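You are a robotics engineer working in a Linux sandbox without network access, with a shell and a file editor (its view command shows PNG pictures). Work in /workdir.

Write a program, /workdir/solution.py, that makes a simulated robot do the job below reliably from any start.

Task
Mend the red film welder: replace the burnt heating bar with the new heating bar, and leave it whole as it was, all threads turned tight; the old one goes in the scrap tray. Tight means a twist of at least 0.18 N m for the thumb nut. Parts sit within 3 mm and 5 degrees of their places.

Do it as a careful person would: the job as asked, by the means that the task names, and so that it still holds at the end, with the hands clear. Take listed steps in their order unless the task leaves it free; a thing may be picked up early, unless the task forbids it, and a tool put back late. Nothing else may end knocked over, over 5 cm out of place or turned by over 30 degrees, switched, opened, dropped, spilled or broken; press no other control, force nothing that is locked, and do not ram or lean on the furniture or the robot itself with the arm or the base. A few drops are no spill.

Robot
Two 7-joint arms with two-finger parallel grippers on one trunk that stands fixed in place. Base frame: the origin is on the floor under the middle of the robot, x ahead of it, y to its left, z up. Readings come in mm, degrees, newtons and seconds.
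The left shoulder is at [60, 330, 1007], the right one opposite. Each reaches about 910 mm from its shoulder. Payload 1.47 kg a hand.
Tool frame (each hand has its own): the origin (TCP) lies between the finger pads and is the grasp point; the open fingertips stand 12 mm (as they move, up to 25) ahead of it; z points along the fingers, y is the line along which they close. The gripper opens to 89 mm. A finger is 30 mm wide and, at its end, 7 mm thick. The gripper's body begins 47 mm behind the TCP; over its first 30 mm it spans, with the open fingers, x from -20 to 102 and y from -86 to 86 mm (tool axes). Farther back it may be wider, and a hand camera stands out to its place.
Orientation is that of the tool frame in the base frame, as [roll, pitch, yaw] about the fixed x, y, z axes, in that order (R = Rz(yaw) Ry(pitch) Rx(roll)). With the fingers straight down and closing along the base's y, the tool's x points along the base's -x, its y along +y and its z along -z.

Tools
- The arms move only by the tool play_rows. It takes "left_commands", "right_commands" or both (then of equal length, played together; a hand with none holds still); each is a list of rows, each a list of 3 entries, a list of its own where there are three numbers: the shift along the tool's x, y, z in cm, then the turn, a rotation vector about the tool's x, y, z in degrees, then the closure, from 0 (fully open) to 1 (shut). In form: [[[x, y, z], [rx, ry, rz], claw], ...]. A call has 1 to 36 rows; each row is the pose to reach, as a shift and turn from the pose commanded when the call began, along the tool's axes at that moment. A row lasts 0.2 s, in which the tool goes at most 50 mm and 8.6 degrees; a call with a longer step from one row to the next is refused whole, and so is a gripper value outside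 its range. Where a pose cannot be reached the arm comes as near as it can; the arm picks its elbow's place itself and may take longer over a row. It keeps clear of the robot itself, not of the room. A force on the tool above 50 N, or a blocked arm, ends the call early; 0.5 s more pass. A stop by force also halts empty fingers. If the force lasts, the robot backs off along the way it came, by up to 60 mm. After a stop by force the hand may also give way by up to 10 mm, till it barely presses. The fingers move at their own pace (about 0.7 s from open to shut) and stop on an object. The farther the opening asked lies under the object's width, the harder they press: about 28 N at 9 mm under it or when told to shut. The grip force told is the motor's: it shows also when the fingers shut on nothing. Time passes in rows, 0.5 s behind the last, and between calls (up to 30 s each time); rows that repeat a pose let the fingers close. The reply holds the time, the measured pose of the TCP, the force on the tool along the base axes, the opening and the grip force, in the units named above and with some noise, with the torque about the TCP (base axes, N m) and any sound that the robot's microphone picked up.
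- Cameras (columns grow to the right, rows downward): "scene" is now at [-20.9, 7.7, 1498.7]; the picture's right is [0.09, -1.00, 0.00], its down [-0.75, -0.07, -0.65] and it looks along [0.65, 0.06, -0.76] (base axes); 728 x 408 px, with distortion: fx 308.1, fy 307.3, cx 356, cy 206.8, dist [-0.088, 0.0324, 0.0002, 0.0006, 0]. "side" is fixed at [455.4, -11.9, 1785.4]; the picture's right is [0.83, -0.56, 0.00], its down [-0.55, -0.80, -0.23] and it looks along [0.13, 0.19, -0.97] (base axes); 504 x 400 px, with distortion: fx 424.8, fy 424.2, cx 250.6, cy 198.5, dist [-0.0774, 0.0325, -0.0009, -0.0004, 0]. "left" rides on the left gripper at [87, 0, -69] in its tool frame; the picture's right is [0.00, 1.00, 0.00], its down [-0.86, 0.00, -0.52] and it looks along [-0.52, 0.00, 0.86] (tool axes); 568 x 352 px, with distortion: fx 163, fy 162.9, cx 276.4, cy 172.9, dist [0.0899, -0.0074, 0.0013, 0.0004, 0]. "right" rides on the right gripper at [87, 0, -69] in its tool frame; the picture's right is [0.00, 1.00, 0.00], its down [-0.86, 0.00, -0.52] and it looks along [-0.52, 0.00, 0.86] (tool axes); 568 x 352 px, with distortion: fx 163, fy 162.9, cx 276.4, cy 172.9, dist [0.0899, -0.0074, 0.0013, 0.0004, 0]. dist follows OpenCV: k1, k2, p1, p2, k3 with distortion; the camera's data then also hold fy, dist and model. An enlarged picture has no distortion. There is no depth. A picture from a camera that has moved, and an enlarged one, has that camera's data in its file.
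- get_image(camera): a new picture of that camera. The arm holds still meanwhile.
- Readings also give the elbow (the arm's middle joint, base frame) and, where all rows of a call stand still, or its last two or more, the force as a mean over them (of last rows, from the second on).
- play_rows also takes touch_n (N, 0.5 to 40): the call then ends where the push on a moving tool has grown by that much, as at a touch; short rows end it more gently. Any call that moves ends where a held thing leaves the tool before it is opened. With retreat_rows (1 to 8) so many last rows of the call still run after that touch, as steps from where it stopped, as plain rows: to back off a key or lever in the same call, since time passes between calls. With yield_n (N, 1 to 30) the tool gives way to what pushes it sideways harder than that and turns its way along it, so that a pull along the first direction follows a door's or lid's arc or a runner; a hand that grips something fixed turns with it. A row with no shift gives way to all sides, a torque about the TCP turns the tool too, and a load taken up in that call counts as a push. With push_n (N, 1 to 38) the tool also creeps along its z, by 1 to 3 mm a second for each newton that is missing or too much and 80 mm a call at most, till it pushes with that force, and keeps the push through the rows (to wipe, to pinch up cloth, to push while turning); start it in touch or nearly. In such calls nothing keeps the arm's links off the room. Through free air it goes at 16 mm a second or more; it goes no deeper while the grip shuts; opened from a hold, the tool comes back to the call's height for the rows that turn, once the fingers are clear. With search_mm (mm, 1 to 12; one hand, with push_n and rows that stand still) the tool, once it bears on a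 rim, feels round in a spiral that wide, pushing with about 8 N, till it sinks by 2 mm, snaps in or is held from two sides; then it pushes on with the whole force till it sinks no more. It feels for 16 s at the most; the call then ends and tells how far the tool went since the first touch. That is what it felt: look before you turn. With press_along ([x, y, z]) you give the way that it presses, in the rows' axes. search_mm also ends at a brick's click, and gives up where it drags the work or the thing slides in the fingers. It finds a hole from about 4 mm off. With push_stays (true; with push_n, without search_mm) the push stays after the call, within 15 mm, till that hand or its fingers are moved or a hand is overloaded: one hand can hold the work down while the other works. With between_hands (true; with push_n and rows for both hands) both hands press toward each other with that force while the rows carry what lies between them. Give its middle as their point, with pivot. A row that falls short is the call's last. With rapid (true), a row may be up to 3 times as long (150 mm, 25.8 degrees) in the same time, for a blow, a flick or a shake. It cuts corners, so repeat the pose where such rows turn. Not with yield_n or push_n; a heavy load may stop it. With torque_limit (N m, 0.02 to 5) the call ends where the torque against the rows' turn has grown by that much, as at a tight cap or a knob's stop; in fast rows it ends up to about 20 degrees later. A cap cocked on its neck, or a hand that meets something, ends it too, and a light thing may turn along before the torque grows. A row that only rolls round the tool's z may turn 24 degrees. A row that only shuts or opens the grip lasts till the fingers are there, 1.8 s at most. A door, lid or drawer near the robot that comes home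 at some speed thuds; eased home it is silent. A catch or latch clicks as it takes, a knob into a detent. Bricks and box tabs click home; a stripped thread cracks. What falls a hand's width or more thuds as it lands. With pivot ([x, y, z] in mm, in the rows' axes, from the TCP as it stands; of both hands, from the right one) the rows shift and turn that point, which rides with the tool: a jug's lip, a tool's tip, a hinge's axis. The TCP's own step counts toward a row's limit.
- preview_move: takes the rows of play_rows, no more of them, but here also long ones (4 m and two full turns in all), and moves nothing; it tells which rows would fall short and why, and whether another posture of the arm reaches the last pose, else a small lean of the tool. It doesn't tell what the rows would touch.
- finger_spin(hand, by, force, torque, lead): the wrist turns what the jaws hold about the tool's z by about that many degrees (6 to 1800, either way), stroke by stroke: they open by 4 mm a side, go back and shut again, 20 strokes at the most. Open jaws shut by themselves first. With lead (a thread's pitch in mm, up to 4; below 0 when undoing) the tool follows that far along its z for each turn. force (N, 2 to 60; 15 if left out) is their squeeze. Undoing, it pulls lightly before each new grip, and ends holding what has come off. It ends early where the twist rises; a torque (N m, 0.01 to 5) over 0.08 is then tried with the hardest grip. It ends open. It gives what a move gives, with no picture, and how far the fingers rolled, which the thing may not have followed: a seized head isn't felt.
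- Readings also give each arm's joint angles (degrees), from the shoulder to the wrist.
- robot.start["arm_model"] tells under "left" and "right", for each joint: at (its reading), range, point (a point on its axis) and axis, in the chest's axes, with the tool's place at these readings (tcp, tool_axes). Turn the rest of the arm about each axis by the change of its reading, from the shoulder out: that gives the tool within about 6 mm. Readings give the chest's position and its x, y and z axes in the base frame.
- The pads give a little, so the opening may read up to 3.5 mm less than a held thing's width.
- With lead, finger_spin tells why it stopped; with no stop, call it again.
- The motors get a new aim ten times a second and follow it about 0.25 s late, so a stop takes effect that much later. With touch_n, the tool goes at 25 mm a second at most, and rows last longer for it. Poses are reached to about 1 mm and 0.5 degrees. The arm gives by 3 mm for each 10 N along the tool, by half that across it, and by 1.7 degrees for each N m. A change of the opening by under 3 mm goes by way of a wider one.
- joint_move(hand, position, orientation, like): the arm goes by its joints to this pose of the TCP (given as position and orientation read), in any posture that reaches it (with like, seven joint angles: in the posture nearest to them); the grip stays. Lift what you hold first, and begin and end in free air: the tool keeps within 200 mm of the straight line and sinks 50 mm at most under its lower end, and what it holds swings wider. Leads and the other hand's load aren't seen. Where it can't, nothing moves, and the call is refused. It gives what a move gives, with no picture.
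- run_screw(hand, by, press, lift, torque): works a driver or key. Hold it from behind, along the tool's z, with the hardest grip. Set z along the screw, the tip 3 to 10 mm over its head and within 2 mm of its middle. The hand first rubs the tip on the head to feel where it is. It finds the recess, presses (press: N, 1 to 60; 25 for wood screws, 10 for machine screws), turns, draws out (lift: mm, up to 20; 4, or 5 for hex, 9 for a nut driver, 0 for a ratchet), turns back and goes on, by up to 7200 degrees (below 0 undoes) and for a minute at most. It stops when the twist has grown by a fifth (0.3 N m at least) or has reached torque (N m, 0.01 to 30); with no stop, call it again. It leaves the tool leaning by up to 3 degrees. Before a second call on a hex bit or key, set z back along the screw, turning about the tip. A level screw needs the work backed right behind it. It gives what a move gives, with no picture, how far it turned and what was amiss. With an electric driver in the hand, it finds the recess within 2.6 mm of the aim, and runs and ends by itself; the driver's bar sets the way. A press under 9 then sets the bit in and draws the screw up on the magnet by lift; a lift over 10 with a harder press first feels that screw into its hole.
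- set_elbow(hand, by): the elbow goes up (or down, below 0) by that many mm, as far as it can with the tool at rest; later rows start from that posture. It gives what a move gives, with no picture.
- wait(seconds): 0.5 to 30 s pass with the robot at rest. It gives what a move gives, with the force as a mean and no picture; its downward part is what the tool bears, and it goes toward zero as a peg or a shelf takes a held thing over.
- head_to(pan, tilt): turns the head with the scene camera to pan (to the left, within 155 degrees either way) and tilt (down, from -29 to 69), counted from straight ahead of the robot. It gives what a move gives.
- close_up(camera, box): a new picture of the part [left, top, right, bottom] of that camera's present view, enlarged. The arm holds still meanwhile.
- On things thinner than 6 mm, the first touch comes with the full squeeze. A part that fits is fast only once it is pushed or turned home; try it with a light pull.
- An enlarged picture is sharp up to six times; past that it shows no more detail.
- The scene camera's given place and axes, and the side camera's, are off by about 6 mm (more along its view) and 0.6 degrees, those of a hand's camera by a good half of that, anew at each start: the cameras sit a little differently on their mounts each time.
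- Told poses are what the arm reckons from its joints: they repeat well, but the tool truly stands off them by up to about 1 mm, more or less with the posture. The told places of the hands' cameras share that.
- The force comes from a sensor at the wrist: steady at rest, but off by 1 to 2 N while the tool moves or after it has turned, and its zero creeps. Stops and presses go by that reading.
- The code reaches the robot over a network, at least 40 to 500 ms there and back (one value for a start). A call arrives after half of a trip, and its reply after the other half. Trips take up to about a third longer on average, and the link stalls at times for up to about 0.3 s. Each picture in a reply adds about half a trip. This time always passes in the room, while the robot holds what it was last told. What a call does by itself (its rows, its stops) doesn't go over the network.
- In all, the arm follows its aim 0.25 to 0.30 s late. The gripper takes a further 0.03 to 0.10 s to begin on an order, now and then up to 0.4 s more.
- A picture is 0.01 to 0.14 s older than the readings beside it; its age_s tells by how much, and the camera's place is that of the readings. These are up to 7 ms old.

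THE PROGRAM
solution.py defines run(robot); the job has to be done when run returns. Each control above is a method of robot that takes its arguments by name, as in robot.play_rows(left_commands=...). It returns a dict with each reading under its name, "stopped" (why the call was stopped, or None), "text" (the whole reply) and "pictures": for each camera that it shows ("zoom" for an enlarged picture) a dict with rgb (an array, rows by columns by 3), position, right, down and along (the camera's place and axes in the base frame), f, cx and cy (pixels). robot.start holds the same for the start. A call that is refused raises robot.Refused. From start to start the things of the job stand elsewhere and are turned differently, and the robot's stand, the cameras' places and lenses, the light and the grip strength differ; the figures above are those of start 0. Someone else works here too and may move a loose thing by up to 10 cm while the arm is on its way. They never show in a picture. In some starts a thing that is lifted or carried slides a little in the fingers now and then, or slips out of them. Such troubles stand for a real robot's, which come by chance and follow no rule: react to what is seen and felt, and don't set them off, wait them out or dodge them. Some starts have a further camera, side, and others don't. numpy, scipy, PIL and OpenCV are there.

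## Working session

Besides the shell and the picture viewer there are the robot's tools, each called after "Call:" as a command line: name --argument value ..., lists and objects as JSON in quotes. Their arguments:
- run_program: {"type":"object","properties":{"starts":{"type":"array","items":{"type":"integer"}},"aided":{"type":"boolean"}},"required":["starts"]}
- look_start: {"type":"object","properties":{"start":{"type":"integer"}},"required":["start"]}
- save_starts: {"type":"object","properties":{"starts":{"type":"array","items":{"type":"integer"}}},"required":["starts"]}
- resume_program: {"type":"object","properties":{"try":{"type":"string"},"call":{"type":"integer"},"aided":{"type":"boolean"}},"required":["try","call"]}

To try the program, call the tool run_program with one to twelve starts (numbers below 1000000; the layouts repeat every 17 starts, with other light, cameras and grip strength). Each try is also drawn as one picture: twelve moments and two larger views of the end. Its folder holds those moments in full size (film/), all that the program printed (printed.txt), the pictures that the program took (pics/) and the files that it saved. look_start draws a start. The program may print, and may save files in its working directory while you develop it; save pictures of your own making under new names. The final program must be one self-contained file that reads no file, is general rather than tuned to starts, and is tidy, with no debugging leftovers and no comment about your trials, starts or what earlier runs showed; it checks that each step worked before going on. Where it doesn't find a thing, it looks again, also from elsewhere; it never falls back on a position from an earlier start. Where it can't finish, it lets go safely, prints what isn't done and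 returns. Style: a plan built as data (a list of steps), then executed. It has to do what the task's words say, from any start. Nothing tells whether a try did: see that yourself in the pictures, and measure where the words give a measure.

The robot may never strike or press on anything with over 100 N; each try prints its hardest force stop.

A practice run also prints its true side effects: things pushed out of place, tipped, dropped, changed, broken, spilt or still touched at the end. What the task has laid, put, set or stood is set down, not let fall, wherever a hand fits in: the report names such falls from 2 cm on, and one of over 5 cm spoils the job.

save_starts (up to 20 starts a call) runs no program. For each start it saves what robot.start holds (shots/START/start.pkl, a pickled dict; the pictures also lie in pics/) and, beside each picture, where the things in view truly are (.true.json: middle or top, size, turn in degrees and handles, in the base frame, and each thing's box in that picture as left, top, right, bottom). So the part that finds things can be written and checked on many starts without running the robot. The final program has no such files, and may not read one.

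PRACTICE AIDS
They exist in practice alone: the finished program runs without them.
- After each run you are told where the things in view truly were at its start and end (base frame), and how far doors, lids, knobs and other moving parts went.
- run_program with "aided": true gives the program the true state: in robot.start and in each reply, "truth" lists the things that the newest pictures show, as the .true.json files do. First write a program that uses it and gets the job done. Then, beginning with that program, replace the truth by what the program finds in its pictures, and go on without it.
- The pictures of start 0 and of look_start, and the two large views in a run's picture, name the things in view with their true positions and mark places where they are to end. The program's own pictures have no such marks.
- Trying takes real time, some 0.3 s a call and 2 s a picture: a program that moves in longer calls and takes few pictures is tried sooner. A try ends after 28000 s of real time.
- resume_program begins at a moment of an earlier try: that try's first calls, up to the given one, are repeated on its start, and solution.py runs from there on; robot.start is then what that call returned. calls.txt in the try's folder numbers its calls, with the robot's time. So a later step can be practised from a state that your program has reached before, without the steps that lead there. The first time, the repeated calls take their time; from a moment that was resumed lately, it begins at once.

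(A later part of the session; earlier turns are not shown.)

```bash
cd /workdir; sed -n 400,800p dev/p5_job.py
```

```text
        for _ in range(4):
            pose, target = self.place_for(hand, options)
            self.go(hand, raised(pose, HOVER))
            if hand.calibrated and not part.inverted:
                self.measure_held(hand)
                pose = hand.poses_for([hand.hold], [target])[0]
            self.shift(hand, raised(pose, HOVER - 10))
            if self.lower(hand, pose) < (6 if hand.calibrated else 10):
                fit = hand.hold.on(hand.frame)
                return self.release(hand, level(fit.position, fit.yaw, bench.floor_under(part, fit) + part.size[2]))
            options = [option for option in options if flat_distance(option[0].position, target.position) > 30]
            self.shift(hand, raised(pose, HOVER))
        raise Trouble(f'the {part.name} meets something wherever it is set down')

    def holder(self, part):
        return next((hand for hand in self.hands if hand.held is part), None)

    def nudge(self, part):
        """Slide or topple a part that cannot be gripped as it lies, with the tips of the shut fingers."""
        hand, pose, shift = self.bench.plan_nudge(part, self.hands)
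        self.go(hand, raised(pose, HOVER), 0.0)
        if self.feel(hand, raised(pose, -8), 4.0):
            hand.press(between(hand.aim, hand.aim + np.append(shift, np.zeros(3)), 4, 8))
            part.fit = Fit(part.fit.position + shift, part.fit.axes)
        self.shift(hand, at_height(hand.aim, pose[2] + HOVER), step=10)
        if not self.measure_anew(hand, part, part.fit):
            self.refind(part)

    def fetch(self, part, targets):
        """Get a part into a hand that can take it to one of the places that targets() gives."""
        bench = self.bench
        for _ in range(8):
            if self.holder(part):
                return self.holder(part)
            carry = bench.plan_fetch(part, self.hands, targets())
            if carry.hand:
                if self.pick(carry.hand, part, carry.hold) and carry.relay:
                    self.set_down(carry.hand, [(carry.target, 0.0)] + bench.free_options(part, self.hands, 30))
            elif part.lies == 'bench' and not bench.is_aside(part):
                self.nudge(part)
            else:
                raise Trouble(f'the {part.name} is out of reach')
        raise Trouble(f'the {part.name} could not be picked up')

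    def lay_between_hands(self, part):
        def places():
            return self.bench.free_options(part, self.hands, 60)

        self.set_down(self.fetch(part, places), places())

    def feel_face(self, hand, pose, depth):
        """Touch a part with the shut fingers. Returns the pose at which they reach so deep past its face."""
        self.travel(hand, backed(pose, depth + 10), 0.0)
        if not self.feel(hand, backed(pose, depth - 7), 0.8):
            raise Trouble(f'the {hand.name} hand feels nothing')
        beyond = frame_of(pose).local(hand.pose[:3])[2]
        self.shift(hand, backed(hand.aim, 4))
        return backed(pose, tip_depth(NUT_GAP - 10) - tip_depth(0) - depth - beyond)

    def pass_on(self, part, plan):
        """Hand a part over in the air."""
        giver, taker, gap = plan.giver, plan.taker, part.size[1] + 16
        self.go(giver, upright_behind(plan.pose))
        self.travel(giver, plan.pose, None)
        pose = taker.poses_for([plan.take], [part.flipped(giver.hold.on(giver.frame))])[0]
        self.travel(taker, upright_behind(pose), gap)
        self.travel(taker, backed(pose, HANDOVER_RUN), gap)
        pose = self.feel_face(taker, pose, TIP - plan.take.position[2]) if part.is_nut else backed(pose, -1.5)
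        taker.set_gap(gap)
        self.feel(taker, pose, 6, 5.0)
        self.check_move(giver, taker.set_gap(0))
        if abs(taker.gap - giver.gap) > 1.5:
            raise Trouble(f'the {taker.name} hand does not get hold of the {part.name}')
        giver.held, taker.held, taker.hold, part.inverted = None, part, plan.take, False

    def turn_over(self, part):
        """Bring an inverted part to lie the right way up."""
        bench = self.bench
        for _ in range(6):
            plan = bench.plan_handover(part, self.hands) if bench.is_aside(part) else Handover(np.inf)
            if not plan.giver:
                self.lay_between_hands(part)
            elif self.pick(plan.giver, part, plan.give):
                try:
                    self.pass_on(part, plan)
                finally:
                    self.part_hands()
                self.lay_between_hands(part)
            if not part.inverted:
                return
        raise Trouble(f'the {part.name} could not be turned over')

    def part_hands(self):
        """After a handover: take the empty hands away, each to its own side."""
        for hand in self.hands:
            if not hand.held and abs(hand.aim[5]) > 60:
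                hand.set_gap(NUT_GAP + 6)
                self.shift(hand, backed(hand.aim, HANDOVER_RUN), step=10)
                self.travel(hand, upright_behind(backed(hand.aim, -HANDOVER_RUN)), None)
                self.park(hand)

    def slide_on(self, hand, pose):
        """Lower the held part over the studs to the pose; where it catches, feel for the holes. Tells whether it is on."""
        for searches_left in (2, 1, 0):
            self.feel(hand, at_height(hand.aim, pose[2] - 3), 1.0)
            if hand.pose[2] < pose[2] + (2.5 if hand.held.is_nut else 7.5):
                self.measure_held(hand)
                return self.bench.off_studs(hand.held, hand.hold.on(hand.frame)) < 2.5
            if searches_left:
                hand.press([hand.aim] * 2, search_mm=2.5)
        return False

    # The nuts.

    def turning_pose(self, nut, lean, heading, top):
        """The pose at which the fingers hold a nut on its stud, with its top at this height."""
        return pose_with(nut.hold(15, 0, lean).position, FLAT * self.bench.seat(nut).position + UP * top, heading, lean)

    def stroke(self, way, nut, by, pace, press=0.0, **options):
        """Turn the held nut about its stud, following the thread. Returns the angle turned and whether a twist ended it."""
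        hand, lean = way.hand, way.lean
        first, top = hand.aim[3], frame_of(hand.aim).place(nut.hold(15, 0, lean).position)[2]
        pace, turns = min(pace, 8.3) if lean else pace, [0.0]
        while turns[-1] < abs(by):
            left = abs(by) - turns[-1]
            turns.append(turns[-1] + min(pace, 5.0 * len(turns), left, max(5.0, 0.6 * left)))
        stopped = hand.play([self.turning_pose(nut, lean, first + turn, top - press + turn * PITCH / 360)
                             for turn in np.sign(by) * np.array(turns[1:])], **options)
        turned = hand.aim[3] - first
        height = np.clip(nut.fit.position[2] + turned * PITCH / 360, nut.seat[2], nut.seat[2] + THREAD_TRAVEL)
        nut.fit = level(nut.fit.position, nut.fit.yaw + turned, height)
        if stopped and 'torque' not in stopped:
            raise Trouble(f'turning the {nut.name} was stopped: {stopped}')
        return abs(turned), bool(stopped)

    def regrip(self, way, nut, heading):
        """Open, swing back round the nut to a heading, and shut again."""
        hand = way.hand
        headings = np.linspace(hand.aim[3], heading, 2 + int(abs(heading - hand.aim[3]) / (8.3 if way.lean else 23.5)))
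        poses = [self.turning_pose(nut, way.lean, at, nut.fit.position[2]) for at in headings[1:]]
        stopped = hand.play([hand.aim] + poses + [poses[-1]] * 2, [NUT_GAP] * (len(poses) + 2) + [0.0])
        if stopped or abs(hand.gap - nut.size[1] + 1) > 3.5:
            raise Trouble(f'the fingers lost the {nut.name}')

    @staticmethod
    def on_flats(nut, heading, sense):
        """The first heading from this one on, going in this sense, at which the fingers meet the nut's flats."""
        return heading + sense * ((sense * (nut.fit.yaw + 15 - heading)) % 30)

    def holds_fast(self, hand):
        """Pull lightly: a nut on its thread holds the hand back."""
        start, height = hand.aim.copy(), hand.pose[2]
        self.shift(hand, raised(start, 1.6), step=0.8, rest=2)
        fast = hand.pose[2] - height < 0.9
        if fast:
            self.shift(hand, start)
        return fast

    def grip_on_stud(self, nut, sense):
        """Take hold of a nut that sits on its stud, at the start of a stroke in this sense."""
        bench = self.bench
        way = bench.plan_strokes(nut, self.hands)
        if not way.hand.calibrated:
            self.calibrate(way.hand, nut)
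            way = bench.plan_strokes(nut, [way.hand])
        start, top = way.low if sense > 0 else way.high, nut.fit.position[2]
        self.locate_welder(way.hand, [nut], self.turning_pose(nut, way.lean, start + 15 * sense, top + HOVER))
        self.take(way.hand, nut, self.turning_pose(nut, way.lean, self.on_flats(nut, start, sense), top), 42.0)
        return way

    def unscrew(self, nut):
        way = self.grip_on_stud(nut, 1)
        first, total = way.hand.aim[3], (nut.fit.position[2] - nut.seat[2]) * 360 / PITCH
        while total < 2.5 * THREAD_TURN:
            total += self.stroke(way, nut, 30 * ((way.high - first) // 30), 23.5)[0]
            if total > THREAD_TURN + 40 and not self.holds_fast(way.hand):
                return self.lift(way.hand, nut, nut.hold(15, 0, way.lean))
            self.regrip(way, nut, first)
        raise Trouble(f'the {nut.name} does not come off')

    def nut_turned(self, hand, nut, since):
        """Open the fingers and see how far the nut has gone down from this heading."""
        hand.set_gap(NUT_GAP + 6)
        _, fit = self.sight(hand, NUT_MARK, nut.fit, 3)
        if fit.support > SURE:
            nut.fit = level(nut.fit.position, fit.yaw, nut.fit.position[2])
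        return wrap(since - nut.fit.yaw, 30)

    def tighten(self, way, nut):
        """Turn a nut against its seat in short strokes, until it stands up to their twist. Tells whether it does."""
        hand, twists = way.hand, []
        self.nut_turned(hand, nut, 0)
        for _ in range(7):
            before, idle = nut.fit.yaw, hand.twist
            self.regrip(way, nut, self.on_flats(nut, np.clip(hand.aim[3] + 15, way.low + 45, way.high), -1))
            self.stroke(way, nut, -9, 3.0, torque_limit=HARDEST_TWIST)
            twists.append(hand.twist - idle)
            if self.nut_turned(hand, nut, before) < 3 and twists[-1] > AIMED_TWIST:
                return True
            if len(twists) > 1 and max(twists[-2:]) < 0.1:
                return False
        return np.median(twists[-3:]) > TIGHT_TWIST

    def run_down(self, nut):
        """Turn a nut down its thread until it is tight, and let go."""
        way, total = self.grip_on_stud(nut, -1), 0.0
        hand = way.hand
        while total < 1.8 * THREAD_TURN:
            turned, snug = self.stroke(way, nut, -30 * ((hand.aim[3] - way.low) // 30), 12.0, 0.7 * (total < 900),
                                       torque_limit=SNUG_TWIST)
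            total += turned
            if snug and self.tighten(way, nut):
                hand.set_gap(NUT_GAP + 6)
                self.shift(hand, raised(hand.aim, HOVER), step=15)
                return hand
            self.regrip(way, nut, self.on_flats(nut, way.high, -1))
        raise Trouble(f'the {nut.name} does not get tight')

    # The steps.

    def survey(self):
        bench, bar = self.bench, self.bench.new_bar
        self.draw_back()
        view = self.find_furniture()
        guesses = self.scene_guesses(bar, RAIL_TOP)
        if guesses and guesses[0].support > 0.5:
            bar.fit = level(guesses[0].position, guesses[0].yaw, RAIL_TOP + bar.size[2])
        else:
            bar.fit = level(bench.board.position, bench.board.yaw)
            self.refind(bar)
        rails = find_rails(view, bar.fit)
        bench.rails = rails if rails.support > 0.15 else None
        bench.put(bar, level(bar.fit.position, bench.welder.yaw + wrap(bar.fit.yaw - bench.welder.yaw, 180), bar.fit.position[2]))

    def prepare(self):
        bench = self.bench
        self.calibrate(bench.plan_strokes(bench.outer_nut, self.hands).hand, bench.outer_nut)
        bench.keep_room(self.hands)

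    def lay_aside(self, part):
        bench = self.bench
        if self.whereabouts(part) == 'welder' and part.is_nut:
            self.unscrew(part)
        if not bench.is_aside(part):
            hand = self.fetch(part, lambda: bench.parking_options(part, self.hands))
            self.set_down(hand, bench.parking_options(part, [hand]))

    def locate_tray(self, hand):
        bench = self.bench
        for height in (130, 190, 160):
            view = self.look_from_above(hand, bench.tray.place([(x, 0, TRAY_RIM) for x in (-130, 130)]), height)
            tray = find_tray(view, bench.tray.position, 140)
            if tray.support > 0.6:
                bench.tray, moved = tray, flat_distance(tray.position, bench.tray.position)
                if moved < 20:
                    return
        raise Trouble('the scrap tray is not to be seen')

    def scrap(self, part):
        bench = self.bench
        if self.whereabouts(part) != 'bench' or not bench.is_in_tray(part):
            hand = self.fetch(part, lambda: bench.tray_options(part))
            self.locate_tray(hand)
            self.set_down(hand, bench.tray_options(part))
            self.locate_part(hand, part, raised(hand.aim, 30), 16)
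        if not bench.is_in_tray(part):
            raise Trouble(f'the {part.name} does not lie in the tray')

    def seat_pose(self, hand):
        part = hand.held
        cost, pose, _ = self.bench.choose(hand, part, hand.hold, self.bench.seat_options(part))
        if not np.isfinite(cost):
            self.lay_aside(part)
            raise Trouble(f'the {part.name} has to be taken hold of anew')
        return pose

    def fit_on_studs(self, part):
        bench = self.bench
        if self.whereabouts(part) == 'welder':
            return
        if part.inverted:
            self.turn_over(part)
        hand = self.fetch(part, lambda: bench.seat_options(part))
        if part.inverted:
            raise Trouble(f'the {part.name} is upside down')
        clear = STUD_TOP + part.size[2] - bench.seat(part).position[2]
        for _ in range(3):
            self.locate_welder(hand, [part] if part.is_nut else bench.nuts, raised(self.seat_pose(hand), clear + 18))
            self.measure_held(hand)
            pose = self.seat_pose(hand)
            self.go(hand, raised(pose, clear + 16))
            self.check_move(hand, hand.glide(raised(pose, clear + 3), step=6))
            hand.settle(raised(pose, clear + 3))
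            if self.slide_on(hand, pose):
                return self.release(hand, Fit(bench.seat(part).position, hand.hold.on(hand.frame).axes))
            self.shift(hand, at_height(hand.aim, pose[2] + clear + 18), step=5)
        self.lay_aside(part)
        raise Trouble(f'the {part.name} does not go over the studs')

    def screw_on(self, nut):
        self.fit_on_studs(nut)
        hand = self.run_down(nut)
        fit = self.measure_in_space(hand, nut, nut.fit)
        if fit and fit.position[2] > nut.seat[2] + 2.5:
            self.bench.put(nut, fit)
            self.unscrew(nut)
            raise Trouble(f'the {nut.name} jammed above its seat')

    def clear_hands(self):
        for hand in self.hands:
            self.park(hand)

    # After a trouble.

    def attempt(self, name, action, *arguments):
        """Tells whether the action went through."""
        try:
            action(*arguments)
        except (Trouble, self.robot.Refused) as trouble:
            print(f'{name}: {trouble}')
            return False
        return True

    def persist(self, name, action, *parts):
        """Do a step; it begins each time from where things then are. Tells whether it got done."""
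        for _ in range(ATTEMPTS):
            if self.attempt(name, action, *parts):
                return True
            self.attempt('back off', self.recover)
        return False

    def recover(self):
        """Bring the hands up out of the work."""
        for hand in self.hands:
            if not hand.held and hand.opening < NUT_GAP:
                hand.set_gap(NUT_GAP)
            if hand.aim[2] < TRAVEL_HEIGHT:
                self.shift(hand, at_height(hand.aim, TRAVEL_HEIGHT), step=8)

    def put_down_anyhow(self, hand):
        """Set down what a hand holds: at a free place, or else right where it is."""
        with contextlib.suppress(Trouble):
            self.set_down(hand, self.bench.parking_options(hand.held, [hand]))
        if hand.held:
            self.feel(hand, at_height(hand.aim, TABLE_TOP), 3.0, 4.0)
            self.release(hand, hand.hold.on(hand.frame))

    def give_up(self):
        for hand in self.hands:
            if hand.held:
                self.attempt('set down what is held', self.put_down_anyhow, hand)
        if self.bench.welder:
            self.attempt('take the hands clear', self.clear_hands)


def make_plan(job):
    """The steps in their order: (name, action, parts)."""
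    bench = job.bench
    return [
        ('look over the bench', job.survey, ()),
        ('look closely at the welder', job.prepare, ()),
        ('take off the outer thumb nut', job.lay_aside, (bench.outer_nut,)),
        ('take off the thumb nut at the hinge', job.lay_aside, (bench.inner_nut,)),
        ('take off the bar cover', job.lay_aside, (bench.cover,)),
        ('put the burnt heating bar in the scrap tray', job.scrap, (bench.old_bar,)),
        ('fit the new heating bar', job.fit_on_studs, (bench.new_bar,)),
        ('fit the bar cover', job.fit_on_studs, (bench.cover,)),
        ('screw on the thumb nut at the hinge', job.screw_on, (bench.inner_nut,)),
        ('screw on the outer thumb nut', job.screw_on, (bench.outer_nut,)),
        ('take the hands clear', job.clear_hands, ()),
    ]


def run(robot):
    job = Job(robot)
    plan = make_plan(job)
    for number, (name, action, parts) in enumerate(plan):
        if not job.persist(name, action, *parts):
            job.give_up()
            print('Not done: ' + '; '.join(name for name, _, _ in plan[number:]))
            return
    print('The welder is mended.')
```

```bash
cd /workdir; cat dev/p9_debug.py; cat dev/h_drops.py; cat tr.sh resume.sh mocks.sh drops.sh; cat dev/lib.py; ls runs | tail -30
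```

```text
# ================================================================ development aids
import pickle, time, traceback, sys
LOG, TEXT, CLOCK = [], [], [0.0]
np.set_printoptions(precision=2, suppress=True, linewidth=200)
def say(*a):
    TEXT.append('%7.1f ' % CLOCK[0] + ' '.join(str(x) for x in a))
def brief(x):
    if isinstance(x, Fit): return 'Fit(%s y%.1f t%.1f s%.2f/%.2f)' % (x.position, x.yaw, x.tilt, x.support, x.seen)
    if isinstance(x, Carry): return 'Carry(%.0f %s hold %s to %s %s)' % (x.cost, brief(x.hand), brief(x.hold), brief(x.target), 'RELAY' * x.relay)
    if isinstance(x, Handover): return 'Handover(%.0f %s %s)' % (x.cost, brief(x.giver), x.pose)
    if isinstance(x, Strokes): return '[%s, %d, %.0f, %.0f]' % (x.hand.name, x.lean, x.low, x.high)
    if isinstance(x, list) and x and isinstance(x[0], tuple) and len(x) > 5: return 'options'
    if isinstance(x, (Part, Hand)): return x.name
    if isinstance(x, (tuple, list)): return '[' + ', '.join(brief(y) for y in x[:5]) + ']'
    if isinstance(x, (float, np.floating)): return '%.2f' % x
    if isinstance(x, np.ndarray) and x.size > 8: return '...'
    if isinstance(x, (View, Mark, Outline, Box)) or callable(x): return '.'
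    return str(x)
def packed(v):
    p = {k: x for k, x in v.picture.items() if k != 'rgb'}
    return dict(p=p, png=cv2.imencode('.png', v.rgb)[1], free=cv2.imencode('.png', v.free)[1], position=v.position, axes=v.axes, hand=getattr(v, 'dbg', None))
def plain(x):
    if isinstance(x, Fit): return ('fit', x.position, x.axes, x.support, x.seen)
    if isinstance(x, View): return packed(x)
    if isinstance(x, Mark): return [k for k, v in globals().items() if v is x][0]
    if isinstance(x, (Part, Hand)): return x.name
    if isinstance(x, (list, tuple)): return [plain(y) for y in x]
    return None if callable(x) or isinstance(x, (Job, Bench, Strokes)) else x
DEPTH = [0]
def traced(f, name, keep=False, enter=False):
    def g(*a, **k):
        args = [x for x in a if not isinstance(x, (Job, Bench))]
        if enter: say('  ' * DEPTH[0] + '>', name, brief(args))
        DEPTH[0] += 1; t0 = time.process_time()
        try:
            r = f(*a, **k)
        except Trouble as e:
            say('  ' * (DEPTH[0] - 1) + '!', name, e); raise
        finally:
            DEPTH[0] -= 1
        dt = time.process_time() - t0
        if keep: LOG.append((name, CLOCK[0], plain(args), plain(r)))
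        if not enter or r is not None: say('  ' * DEPTH[0] + ('#%d' % (len(LOG) - 1) if keep else '<'), name, '' if enter else brief(args), '->', brief(r), 'cpu %.1f' % dt if dt > 1 else '')
        return r
    return g
_look = Hand.look
def look(self, *a, **k):
    v = _look(self, *a, **k); v.dbg = (self.name, self.pose.copy(), self.gap, self.camera_fix.copy(), plain(self.held), plain(self.hold)); return v
Hand.look = look
_mark_find = Mark.find
Stud.find = traced(Stud.find, 'find', True)
_traced_find = traced(_mark_find, 'find', True)
Mark.find = lambda self, *a: (_mark_find if isinstance(self, Stud) else _traced_find)(self, *a)
for n in ('find_welder', 'find_tray', 'find_board', 'find_rails', 'search_part'):
    globals()[n] = traced(globals()[n], n, True)
_solve = solve_camera
def solve_camera(s, g):
    r = _solve(s, g); say('      camera', r[0], brief(r[1]), r[2]); return r
_sightings = fit_sightings
def fit_sightings(*a):
    r = _sightings(*a); say('      sightings', brief(r)); return r
for n in ('plan_strokes', 'plan_fetch', 'plan_nudge', 'plan_handover'):
    setattr(Bench, n, traced(getattr(Bench, n), n))
for n, f in list(vars(Job).items()):
    if callable(f) and not isinstance(f, staticmethod) and n not in ('__init__', 'check_move', 'park', 'hands_for', 'attempt', 'persist', 'whereabouts', 'guesses', 'was_empty', 'scene_picture', 'seat_pose', 'shift', 'travel', 'go', 'holder', 'other', 'turning_pose', 'hole_rims', 'sight', 'leave_out_known', 'scene_close_up', 'go_to_see', 'feel', 'regrip', 'stroke', 'on_flats', 'look_from_above'):
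        setattr(Job, n, traced(f, n, enter=True))
def true_of(job, part, near):
    key = 'thumb nut' if part.is_nut else part.name
    ts = [t for t in job.robot.last if t['name'] == key and 'centre' in t]
    return min(ts, key=lambda t: np.linalg.norm(np.array(t['centre']) - near)) if ts else None
def middle(part, fit): return fit.place([0, 0, -part.size[2] / 2])
_held = Job.measure_held
def measure_held(self, hand):
    before = hand.hold; _held(self, hand); d = hand.hold.within(before); part = hand.held; now = hand.hold.on(hand.frame)
    t = true_of(self, part, middle(part, now))
    err = (middle(part, now) - t['centre']) @ now.axes if t else None
    say('HELD', part.name.split()[0], 'unseen' if hand.hold is before else '', 'change', d.position.round(1), 't%.1f' % d.tilt, 'err', t and err.round(1), 'tilt %.1f/%s' % (now.tilt, t and t['tilt']))
Job.measure_held = measure_held
_fallen = find_fallen
def find_fallen(views, part, near, solids, floors):
    t0 = time.process_time(); r = _fallen(views, part, near, solids, floors); job = JOB[0]
    S = dict(part=part.name, near=plain(near), floors=floors, solids=[(b.centre, b.axes, b.half) for b in solids], truth=true_of(job, part, near.position))
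    LOG.append(('search_pose', CLOCK[0], [plain(views), S], plain(r)))
    say('        #%d search_pose' % (len(LOG) - 1), brief(r) if r else 'none s0.00/', 'cpu %.1f' % (time.process_time() - t0)); return r
_refind = Job.refind
def refind(self, part):
    try: _refind(self, part)
    finally:
        t = true_of(self, part, part.fit.position); t = t or self.robot.ever.get(part.name)
        say('FOUND', part.name, part.lies, middle(part, part.fit).round(1), 'y%.0f t%.0f' % (part.fit.yaw, part.fit.tilt), 'INV' * bool(part.inverted), 'askew' * bool(part.askew), 'true', t and (t['centre'], t['yaw'], t['tilt']))
Job.refind = refind
JOB, DROP, DROPS = [None], dict(p=0.0, rows=(8, 19), most=2), {}
_lift, _play = Job.lift, Hand.play
def lift(self, hand, part, hold):
    key = (part.name, len(STATES)); rnd = DROP.setdefault('rnd', np.random.default_rng(int(self.robot.start['pictures']['scene']['rgb'].sum()) if 'scene' in self.robot.start.get('pictures', {}) else 1))
    hand.drop_in = None
    if rnd.random() < DROP['p'] and DROPS.get(key, 0) < DROP['most']: hand.drop_in = int(rnd.integers(*DROP['rows'])); hand.drop_key = key
    return _lift(self, hand, part, hold)
def play(self, poses, gaps=None, **options):
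    k = getattr(self, 'drop_in', None)
    if self.held and k is not None and set(options) <= {'rapid'}:
        if k < len(poses) and poses[k][2] > 790:
            self.drop_in = None; DROPS[self.drop_key] = DROPS.get(self.drop_key, 0) + 1
            poses = (list(poses) + [poses[-1]] * 3)[:k + 3]; say('DROP', self.held.name, poses[k])
            _play(self, poses, [0.0] * k + [self.held.size[1] + 10] * 3); _play(self, [self.aim] * 2, [0.0] * 2)
            return 'left the tool (forced)'
        self.drop_in = k - len(poses) if k >= len(poses) else None
    return _play(self, poses, gaps, **options)
Job.lift, Hand.play = lift, play
class Spy:
    def __init__(self, robot): self.r = robot; self.start = robot.start; self.Refused = robot.Refused; self.n = 0; self.truth = {}; self.last = []; self.ever = {}
    def __getattr__(self, name):
        def call(**k):
            r = getattr(self.r, name)(**k); self.n += 1
            CLOCK[0] = r.get('t', CLOCK[0])
            if name == 'play_rows':
                h = 'left' if 'left_commands' in k else 'right'; o = r[h + '_orientation']
                extra = r['text'].split('head pan')[1].split('\n', 1)[1:] if 'head pan' in r['text'] else ''
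                extra = ' '.join(x for x in (extra[0].split('\n') if extra else []) if x.strip() and 'truth' not in x and not x.startswith('stopped'))[:200]
                say('  ' * DEPTH[0] + 'c%d %s n%d' % (self.n, h[0], len(k[h + '_commands'])), {a: b for a, b in k.items() if 'commands' not in a and a != 'rapid'} or '', r[h + '_position'], o, 'g%.1f/%.0f' % (r[h + '_finger_gap'], r[h + '_grip_force']),
                    'F', r.get(h + '_mean force', r[h + '_contact_force']), 'T', r[h + '_ft_torque'], 'STOP ' + r['stopped'][:70] if r['stopped'] else '', extra, 'J', np.round(r[h + '_joint angles']).astype(int).tolist())
            if name == 'joint_move': say('  JOINT_MOVE', k['hand'], r[k['hand'] + '_position'], r[k['hand'] + '_orientation'], r['stopped'], r[k['hand'] + '_joint angles'])
            if r.get('pictures') and 'truth' in r: self.last = r['truth']; self.ever.update({t['name']: t for t in r['truth'] if 'centre' in t})
            for t in r.get('truth', []):
                if 'centre' in t and any(w in t['name'] for w in ('nut', 'bar', 'red film', 'tray')):
                    key = t['name'] + (str(round(t['centre'][1] / 90)) if 'nut' in t['name'] else ''); now = (t['centre'], t.get('yaw'), t.get('tilt'), t.get('now'))
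                    if self.truth.get(key) != now: self.truth[key] = now; say('          truth', t['name'], *now[:3])
            return r
        return call
_route = Hand.route
def route(self, goal, *a):
    try: return _route(self, goal, *a)
    except Trouble:
        P = np.array([self.aim, goal, at_height(self.aim, max(866, self.aim[2])), at_height(goal, max(866, goal[2]))]); say('route', P.tolist(), self.spare_reach(P), self.clearance(P, a[0])); raise
Hand.route = route
STATES, RESUME, HOOK = {}, None, None
def enc(x):
    if isinstance(x, Strokes): return None
    if isinstance(x, Fit): return ('F', x.position.copy(), x.axes.copy())
    if isinstance(x, (Part, Hand)): return ('N', x.name)
    if isinstance(x, dict): return ('D', [(enc(k), enc(v)) for k, v in x.items() if not isinstance(k, str) or k not in ('robot', 'rgb', 'pictures', 'truth', 'mark', 'bench', 'hands')])
    if isinstance(x, list): return [enc(y) for y in x]
    return x.copy() if isinstance(x, np.ndarray) else x
def dec(x, names):
    if isinstance(x, list): return [dec(y, names) for y in x]
    if isinstance(x, tuple) and x and isinstance(x[0], str):
        return Fit(x[1], x[2]) if x[0] == 'F' else names[x[1]] if x[0] == 'N' else {dec(k, names): dec(v, names) for k, v in x[1]}
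    return x
_init, _plan = Job.__init__, make_plan
def init(self, robot):
    if not RESUME: return _init(self, robot)
    self.robot, self.bench, self.hands = robot, Bench(), [Hand.__new__(Hand) for _ in range(2)]
    names = {p.name: p for p in self.bench.parts}; names.update(left=self.hands[0], right=self.hands[1])
    for o, s in zip([self, self.bench] + self.hands + self.bench.parts, RESUME['objects']): vars(o).update(dec(s, names))
    for h in self.hands: vars(h).setdefault('rest_joints', [6, -44, -25, 134, -17, 87, -102]); h.robot = robot; h.lens['rgb'] = np.zeros((352, 568, 3), np.uint8)
    robot.n = RESUME['call']
Job.__init__ = init
def make_plan(job):
    JOB[0] = job
    def saving(i, step):
        def g(*a):
            STATES.setdefault(i, dict(step=i, call=job.robot.n, objects=[enc(vars(o)) for o in [job, job.bench] + job.hands + job.bench.parts]))
            say('STEP', i, 'call', job.robot.n)
            return step(*a)
        return g
    if HOOK: return [('hook', HOOK, (job,))]
    return [(n, saving(i, s), a) for i, (n, s, a) in enumerate(_plan(job))][RESUME['step'] if RESUME else 0:RESUME.get('stop') if RESUME else None]
_run = run
def run(robot):
    try:
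        _run(Spy(robot))
    except Exception:
        print(traceback.format_exc()[-400:]); say(traceback.format_exc())
    print('t=%.0f' % CLOCK[0])
    open('trace.txt', 'w').write('\n'.join(TEXT)); pickle.dump(LOG, open('log.pkl', 'wb')); pickle.dump(STATES, open('states.pkl', 'wb'))
DROP.update(p=0.55, rows=(8, 19), most=1)
Job.screw_on = lambda self, nut: self.fit_on_studs(nut)
#!/bin/sh
# tr.sh RUN FROMSTEP [lines] : compact trace
awk -v s="STEP $2 " 'index($0,s){on=1} on' runs/$1/trace.txt | grep -v "${4:-truth\|< look_from\|< fetch\|> look_from}" | sed 's/  */ /g; s/ t0.0 s0.00\/0.00//g; s/Fit//g; s/\[ /[/g; s/ \]/]/g; s/stopped in row/row/; s/\[\., \., /[/; s/ J \[.*\] *$//; s/ T \[.*\] *$//' | cut -c1-190 | head -${3:-60}
#!/bin/sh
# resume.sh RUN STEP [STOP] [hook file]
cd /workdir; python3 - "$@" <<'X'
import pickle,sys,base64
s=pickle.load(open(f'runs/{sys.argv[1]}/states.pkl','rb'))[int(sys.argv[2])]
if len(sys.argv)>3: s['stop']=int(sys.argv[3])
open('/tmp/resume.py','w').write('import base64\nRESUME = pickle.loads(base64.b64decode(%r))\n'%base64.b64encode(pickle.dumps(s)))
print('call',s['call'])
X
./build.sh dev/p9_debug.py /tmp/resume.py $4
#!/bin/bash
cd /workdir; rm -f /tmp/map_*.png; A=();B=();i=0; for x in "$@"; do if ((i++%2)); then A+=($x); else B+=($x); fi; done
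timeout 560 python3 -m dev.mock "${A[@]}" > /tmp/m1.txt 2>&1 & timeout 560 python3 -m dev.mock "${B[@]}" > /tmp/m2.txt 2>&1; wait
cat /tmp/m1.txt /tmp/m2.txt | cut -c1-150 | uniq | grep -v "^Not done" | sed ':a;N;$!ba;s/mended.\n/mended./g' | head -70
python3 -c "
from dev.util import *
sheet([np.array(Image.open(f)) for f in sorted(glob.glob('/tmp/map_*.png'))],3)"
#!/bin/sh
# drops.sh RUNS... : each fall and what was found
cd /workdir; python3 - "$@" <<'X'
import sys,re
short=lambda s:re.sub(r'thumb nut at the hinge|outer thumb nut','nut',s).replace(' heating bar','').replace('bar cover','cover')
for run in sys.argv[1:]:
    last=None;n=0;sup=[]
    for l in open(f'runs/{run}/trace.txt'):
        if 'search_pose' in l: sup.append(re.search(r'#(\d+)',l)[1]+':'+re.search(r' s([\d.]+)/',l)[1][1:])
        if '> refind [' in l: sup=[]
        if 'DROP' in l: last=None;drop='D'+str([int(float(x)) for x in re.search(r'\[(.*)\]',l)[1].split()[:3]])
        if 'held thing' in l or 'left the tool' in l and 'STOP' in l: last=None;drop='SLIP'
        if 'FOUND' in l:
            s=re.sub(r'\s+',' ',short(l.split('FOUND')[1])).replace('.0','').strip()
            if s!=last: print(run[-7:].replace('tart',''),drop if last is None and 'drop' in dir() else '-',s,' '.join(sup[:4]),'n%d'%len(sup))
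            last=s
X
import sys;sys.path.insert(0,'.')
from dev.util import *
import json,time
def load(*parts):
    g=sys._getframe(1).f_globals
    for p in parts: exec(compile(open(f'dev/{p}.py').read(),f'dev/{p}.py','exec'),g)
def truth_of(s):
    T={}
    for f in glob.glob(f'shots/{s%17}/pics/*.true.json')+glob.glob(f'shots/{s%17+17}/pics/*.true.json'):
        for t in json.load(open(f))['things']:
            if 'centre' in t: T[t['name']]=t
    return T
def unpack(d):
    import builtins
    g=sys._getframe(1).f_globals
    p=dict(d['p']);p['rgb']=cv2.imdecode(d['png'],1);v=g['View'](p);v.free=cv2.imdecode(d['free'],0);v.position=d['position'];v.axes=d['axes'];v.dbg=d['hand'];return v
def logof(run): return pickle.load(open(f'runs/{run}/log.pkl','rb'))
def drawn(v,outline=None,fits=(),crop=None,scale=1,mask=True):
    im=v.rgb.copy()
    if mask: im[v.free==0]=im[v.free==0]*0.6+np.array([0,0,60])
    im=cv2.resize(im,None,fx=scale,fy=scale,interpolation=cv2.INTER_CUBIC)
    for f,c in zip(fits,[(0,255,0),(255,0,255),(0,255,255),(255,255,0)]*3):
        for p in (v.project(f.place(outline.points))+0.5)*scale-0.5:
            if abs(p).max()<5000: cv2.circle(im,(int(round(p[0])),int(round(p[1]))),1,c,-1)
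    if crop:
        c=((v.project(fits[0].position)+0.5)*scale).astype(int);r=int(crop*v.scale_at(fits[0].position)*scale)
        im=np.pad(im,((2*r,2*r),(2*r,2*r),(0,0)))[max(0,c[1]+r):c[1]+3*r,max(0,c[0]+r):c[0]+3*r]
    return im
021_start24
021_start25
021_start26
021_start28
021_start29
021_start3
021_start33
022_start0
023_start0
023_start12
023_start3
023_start5
024_start0
024_start12
024_start3
025_start3
026_start3
027_start3
028_start36
028_start37
028_start38
028_start40
028_start41
028_start42
028_start43
028_start44
028_start45
028_start47
028_start49
028_start50
```

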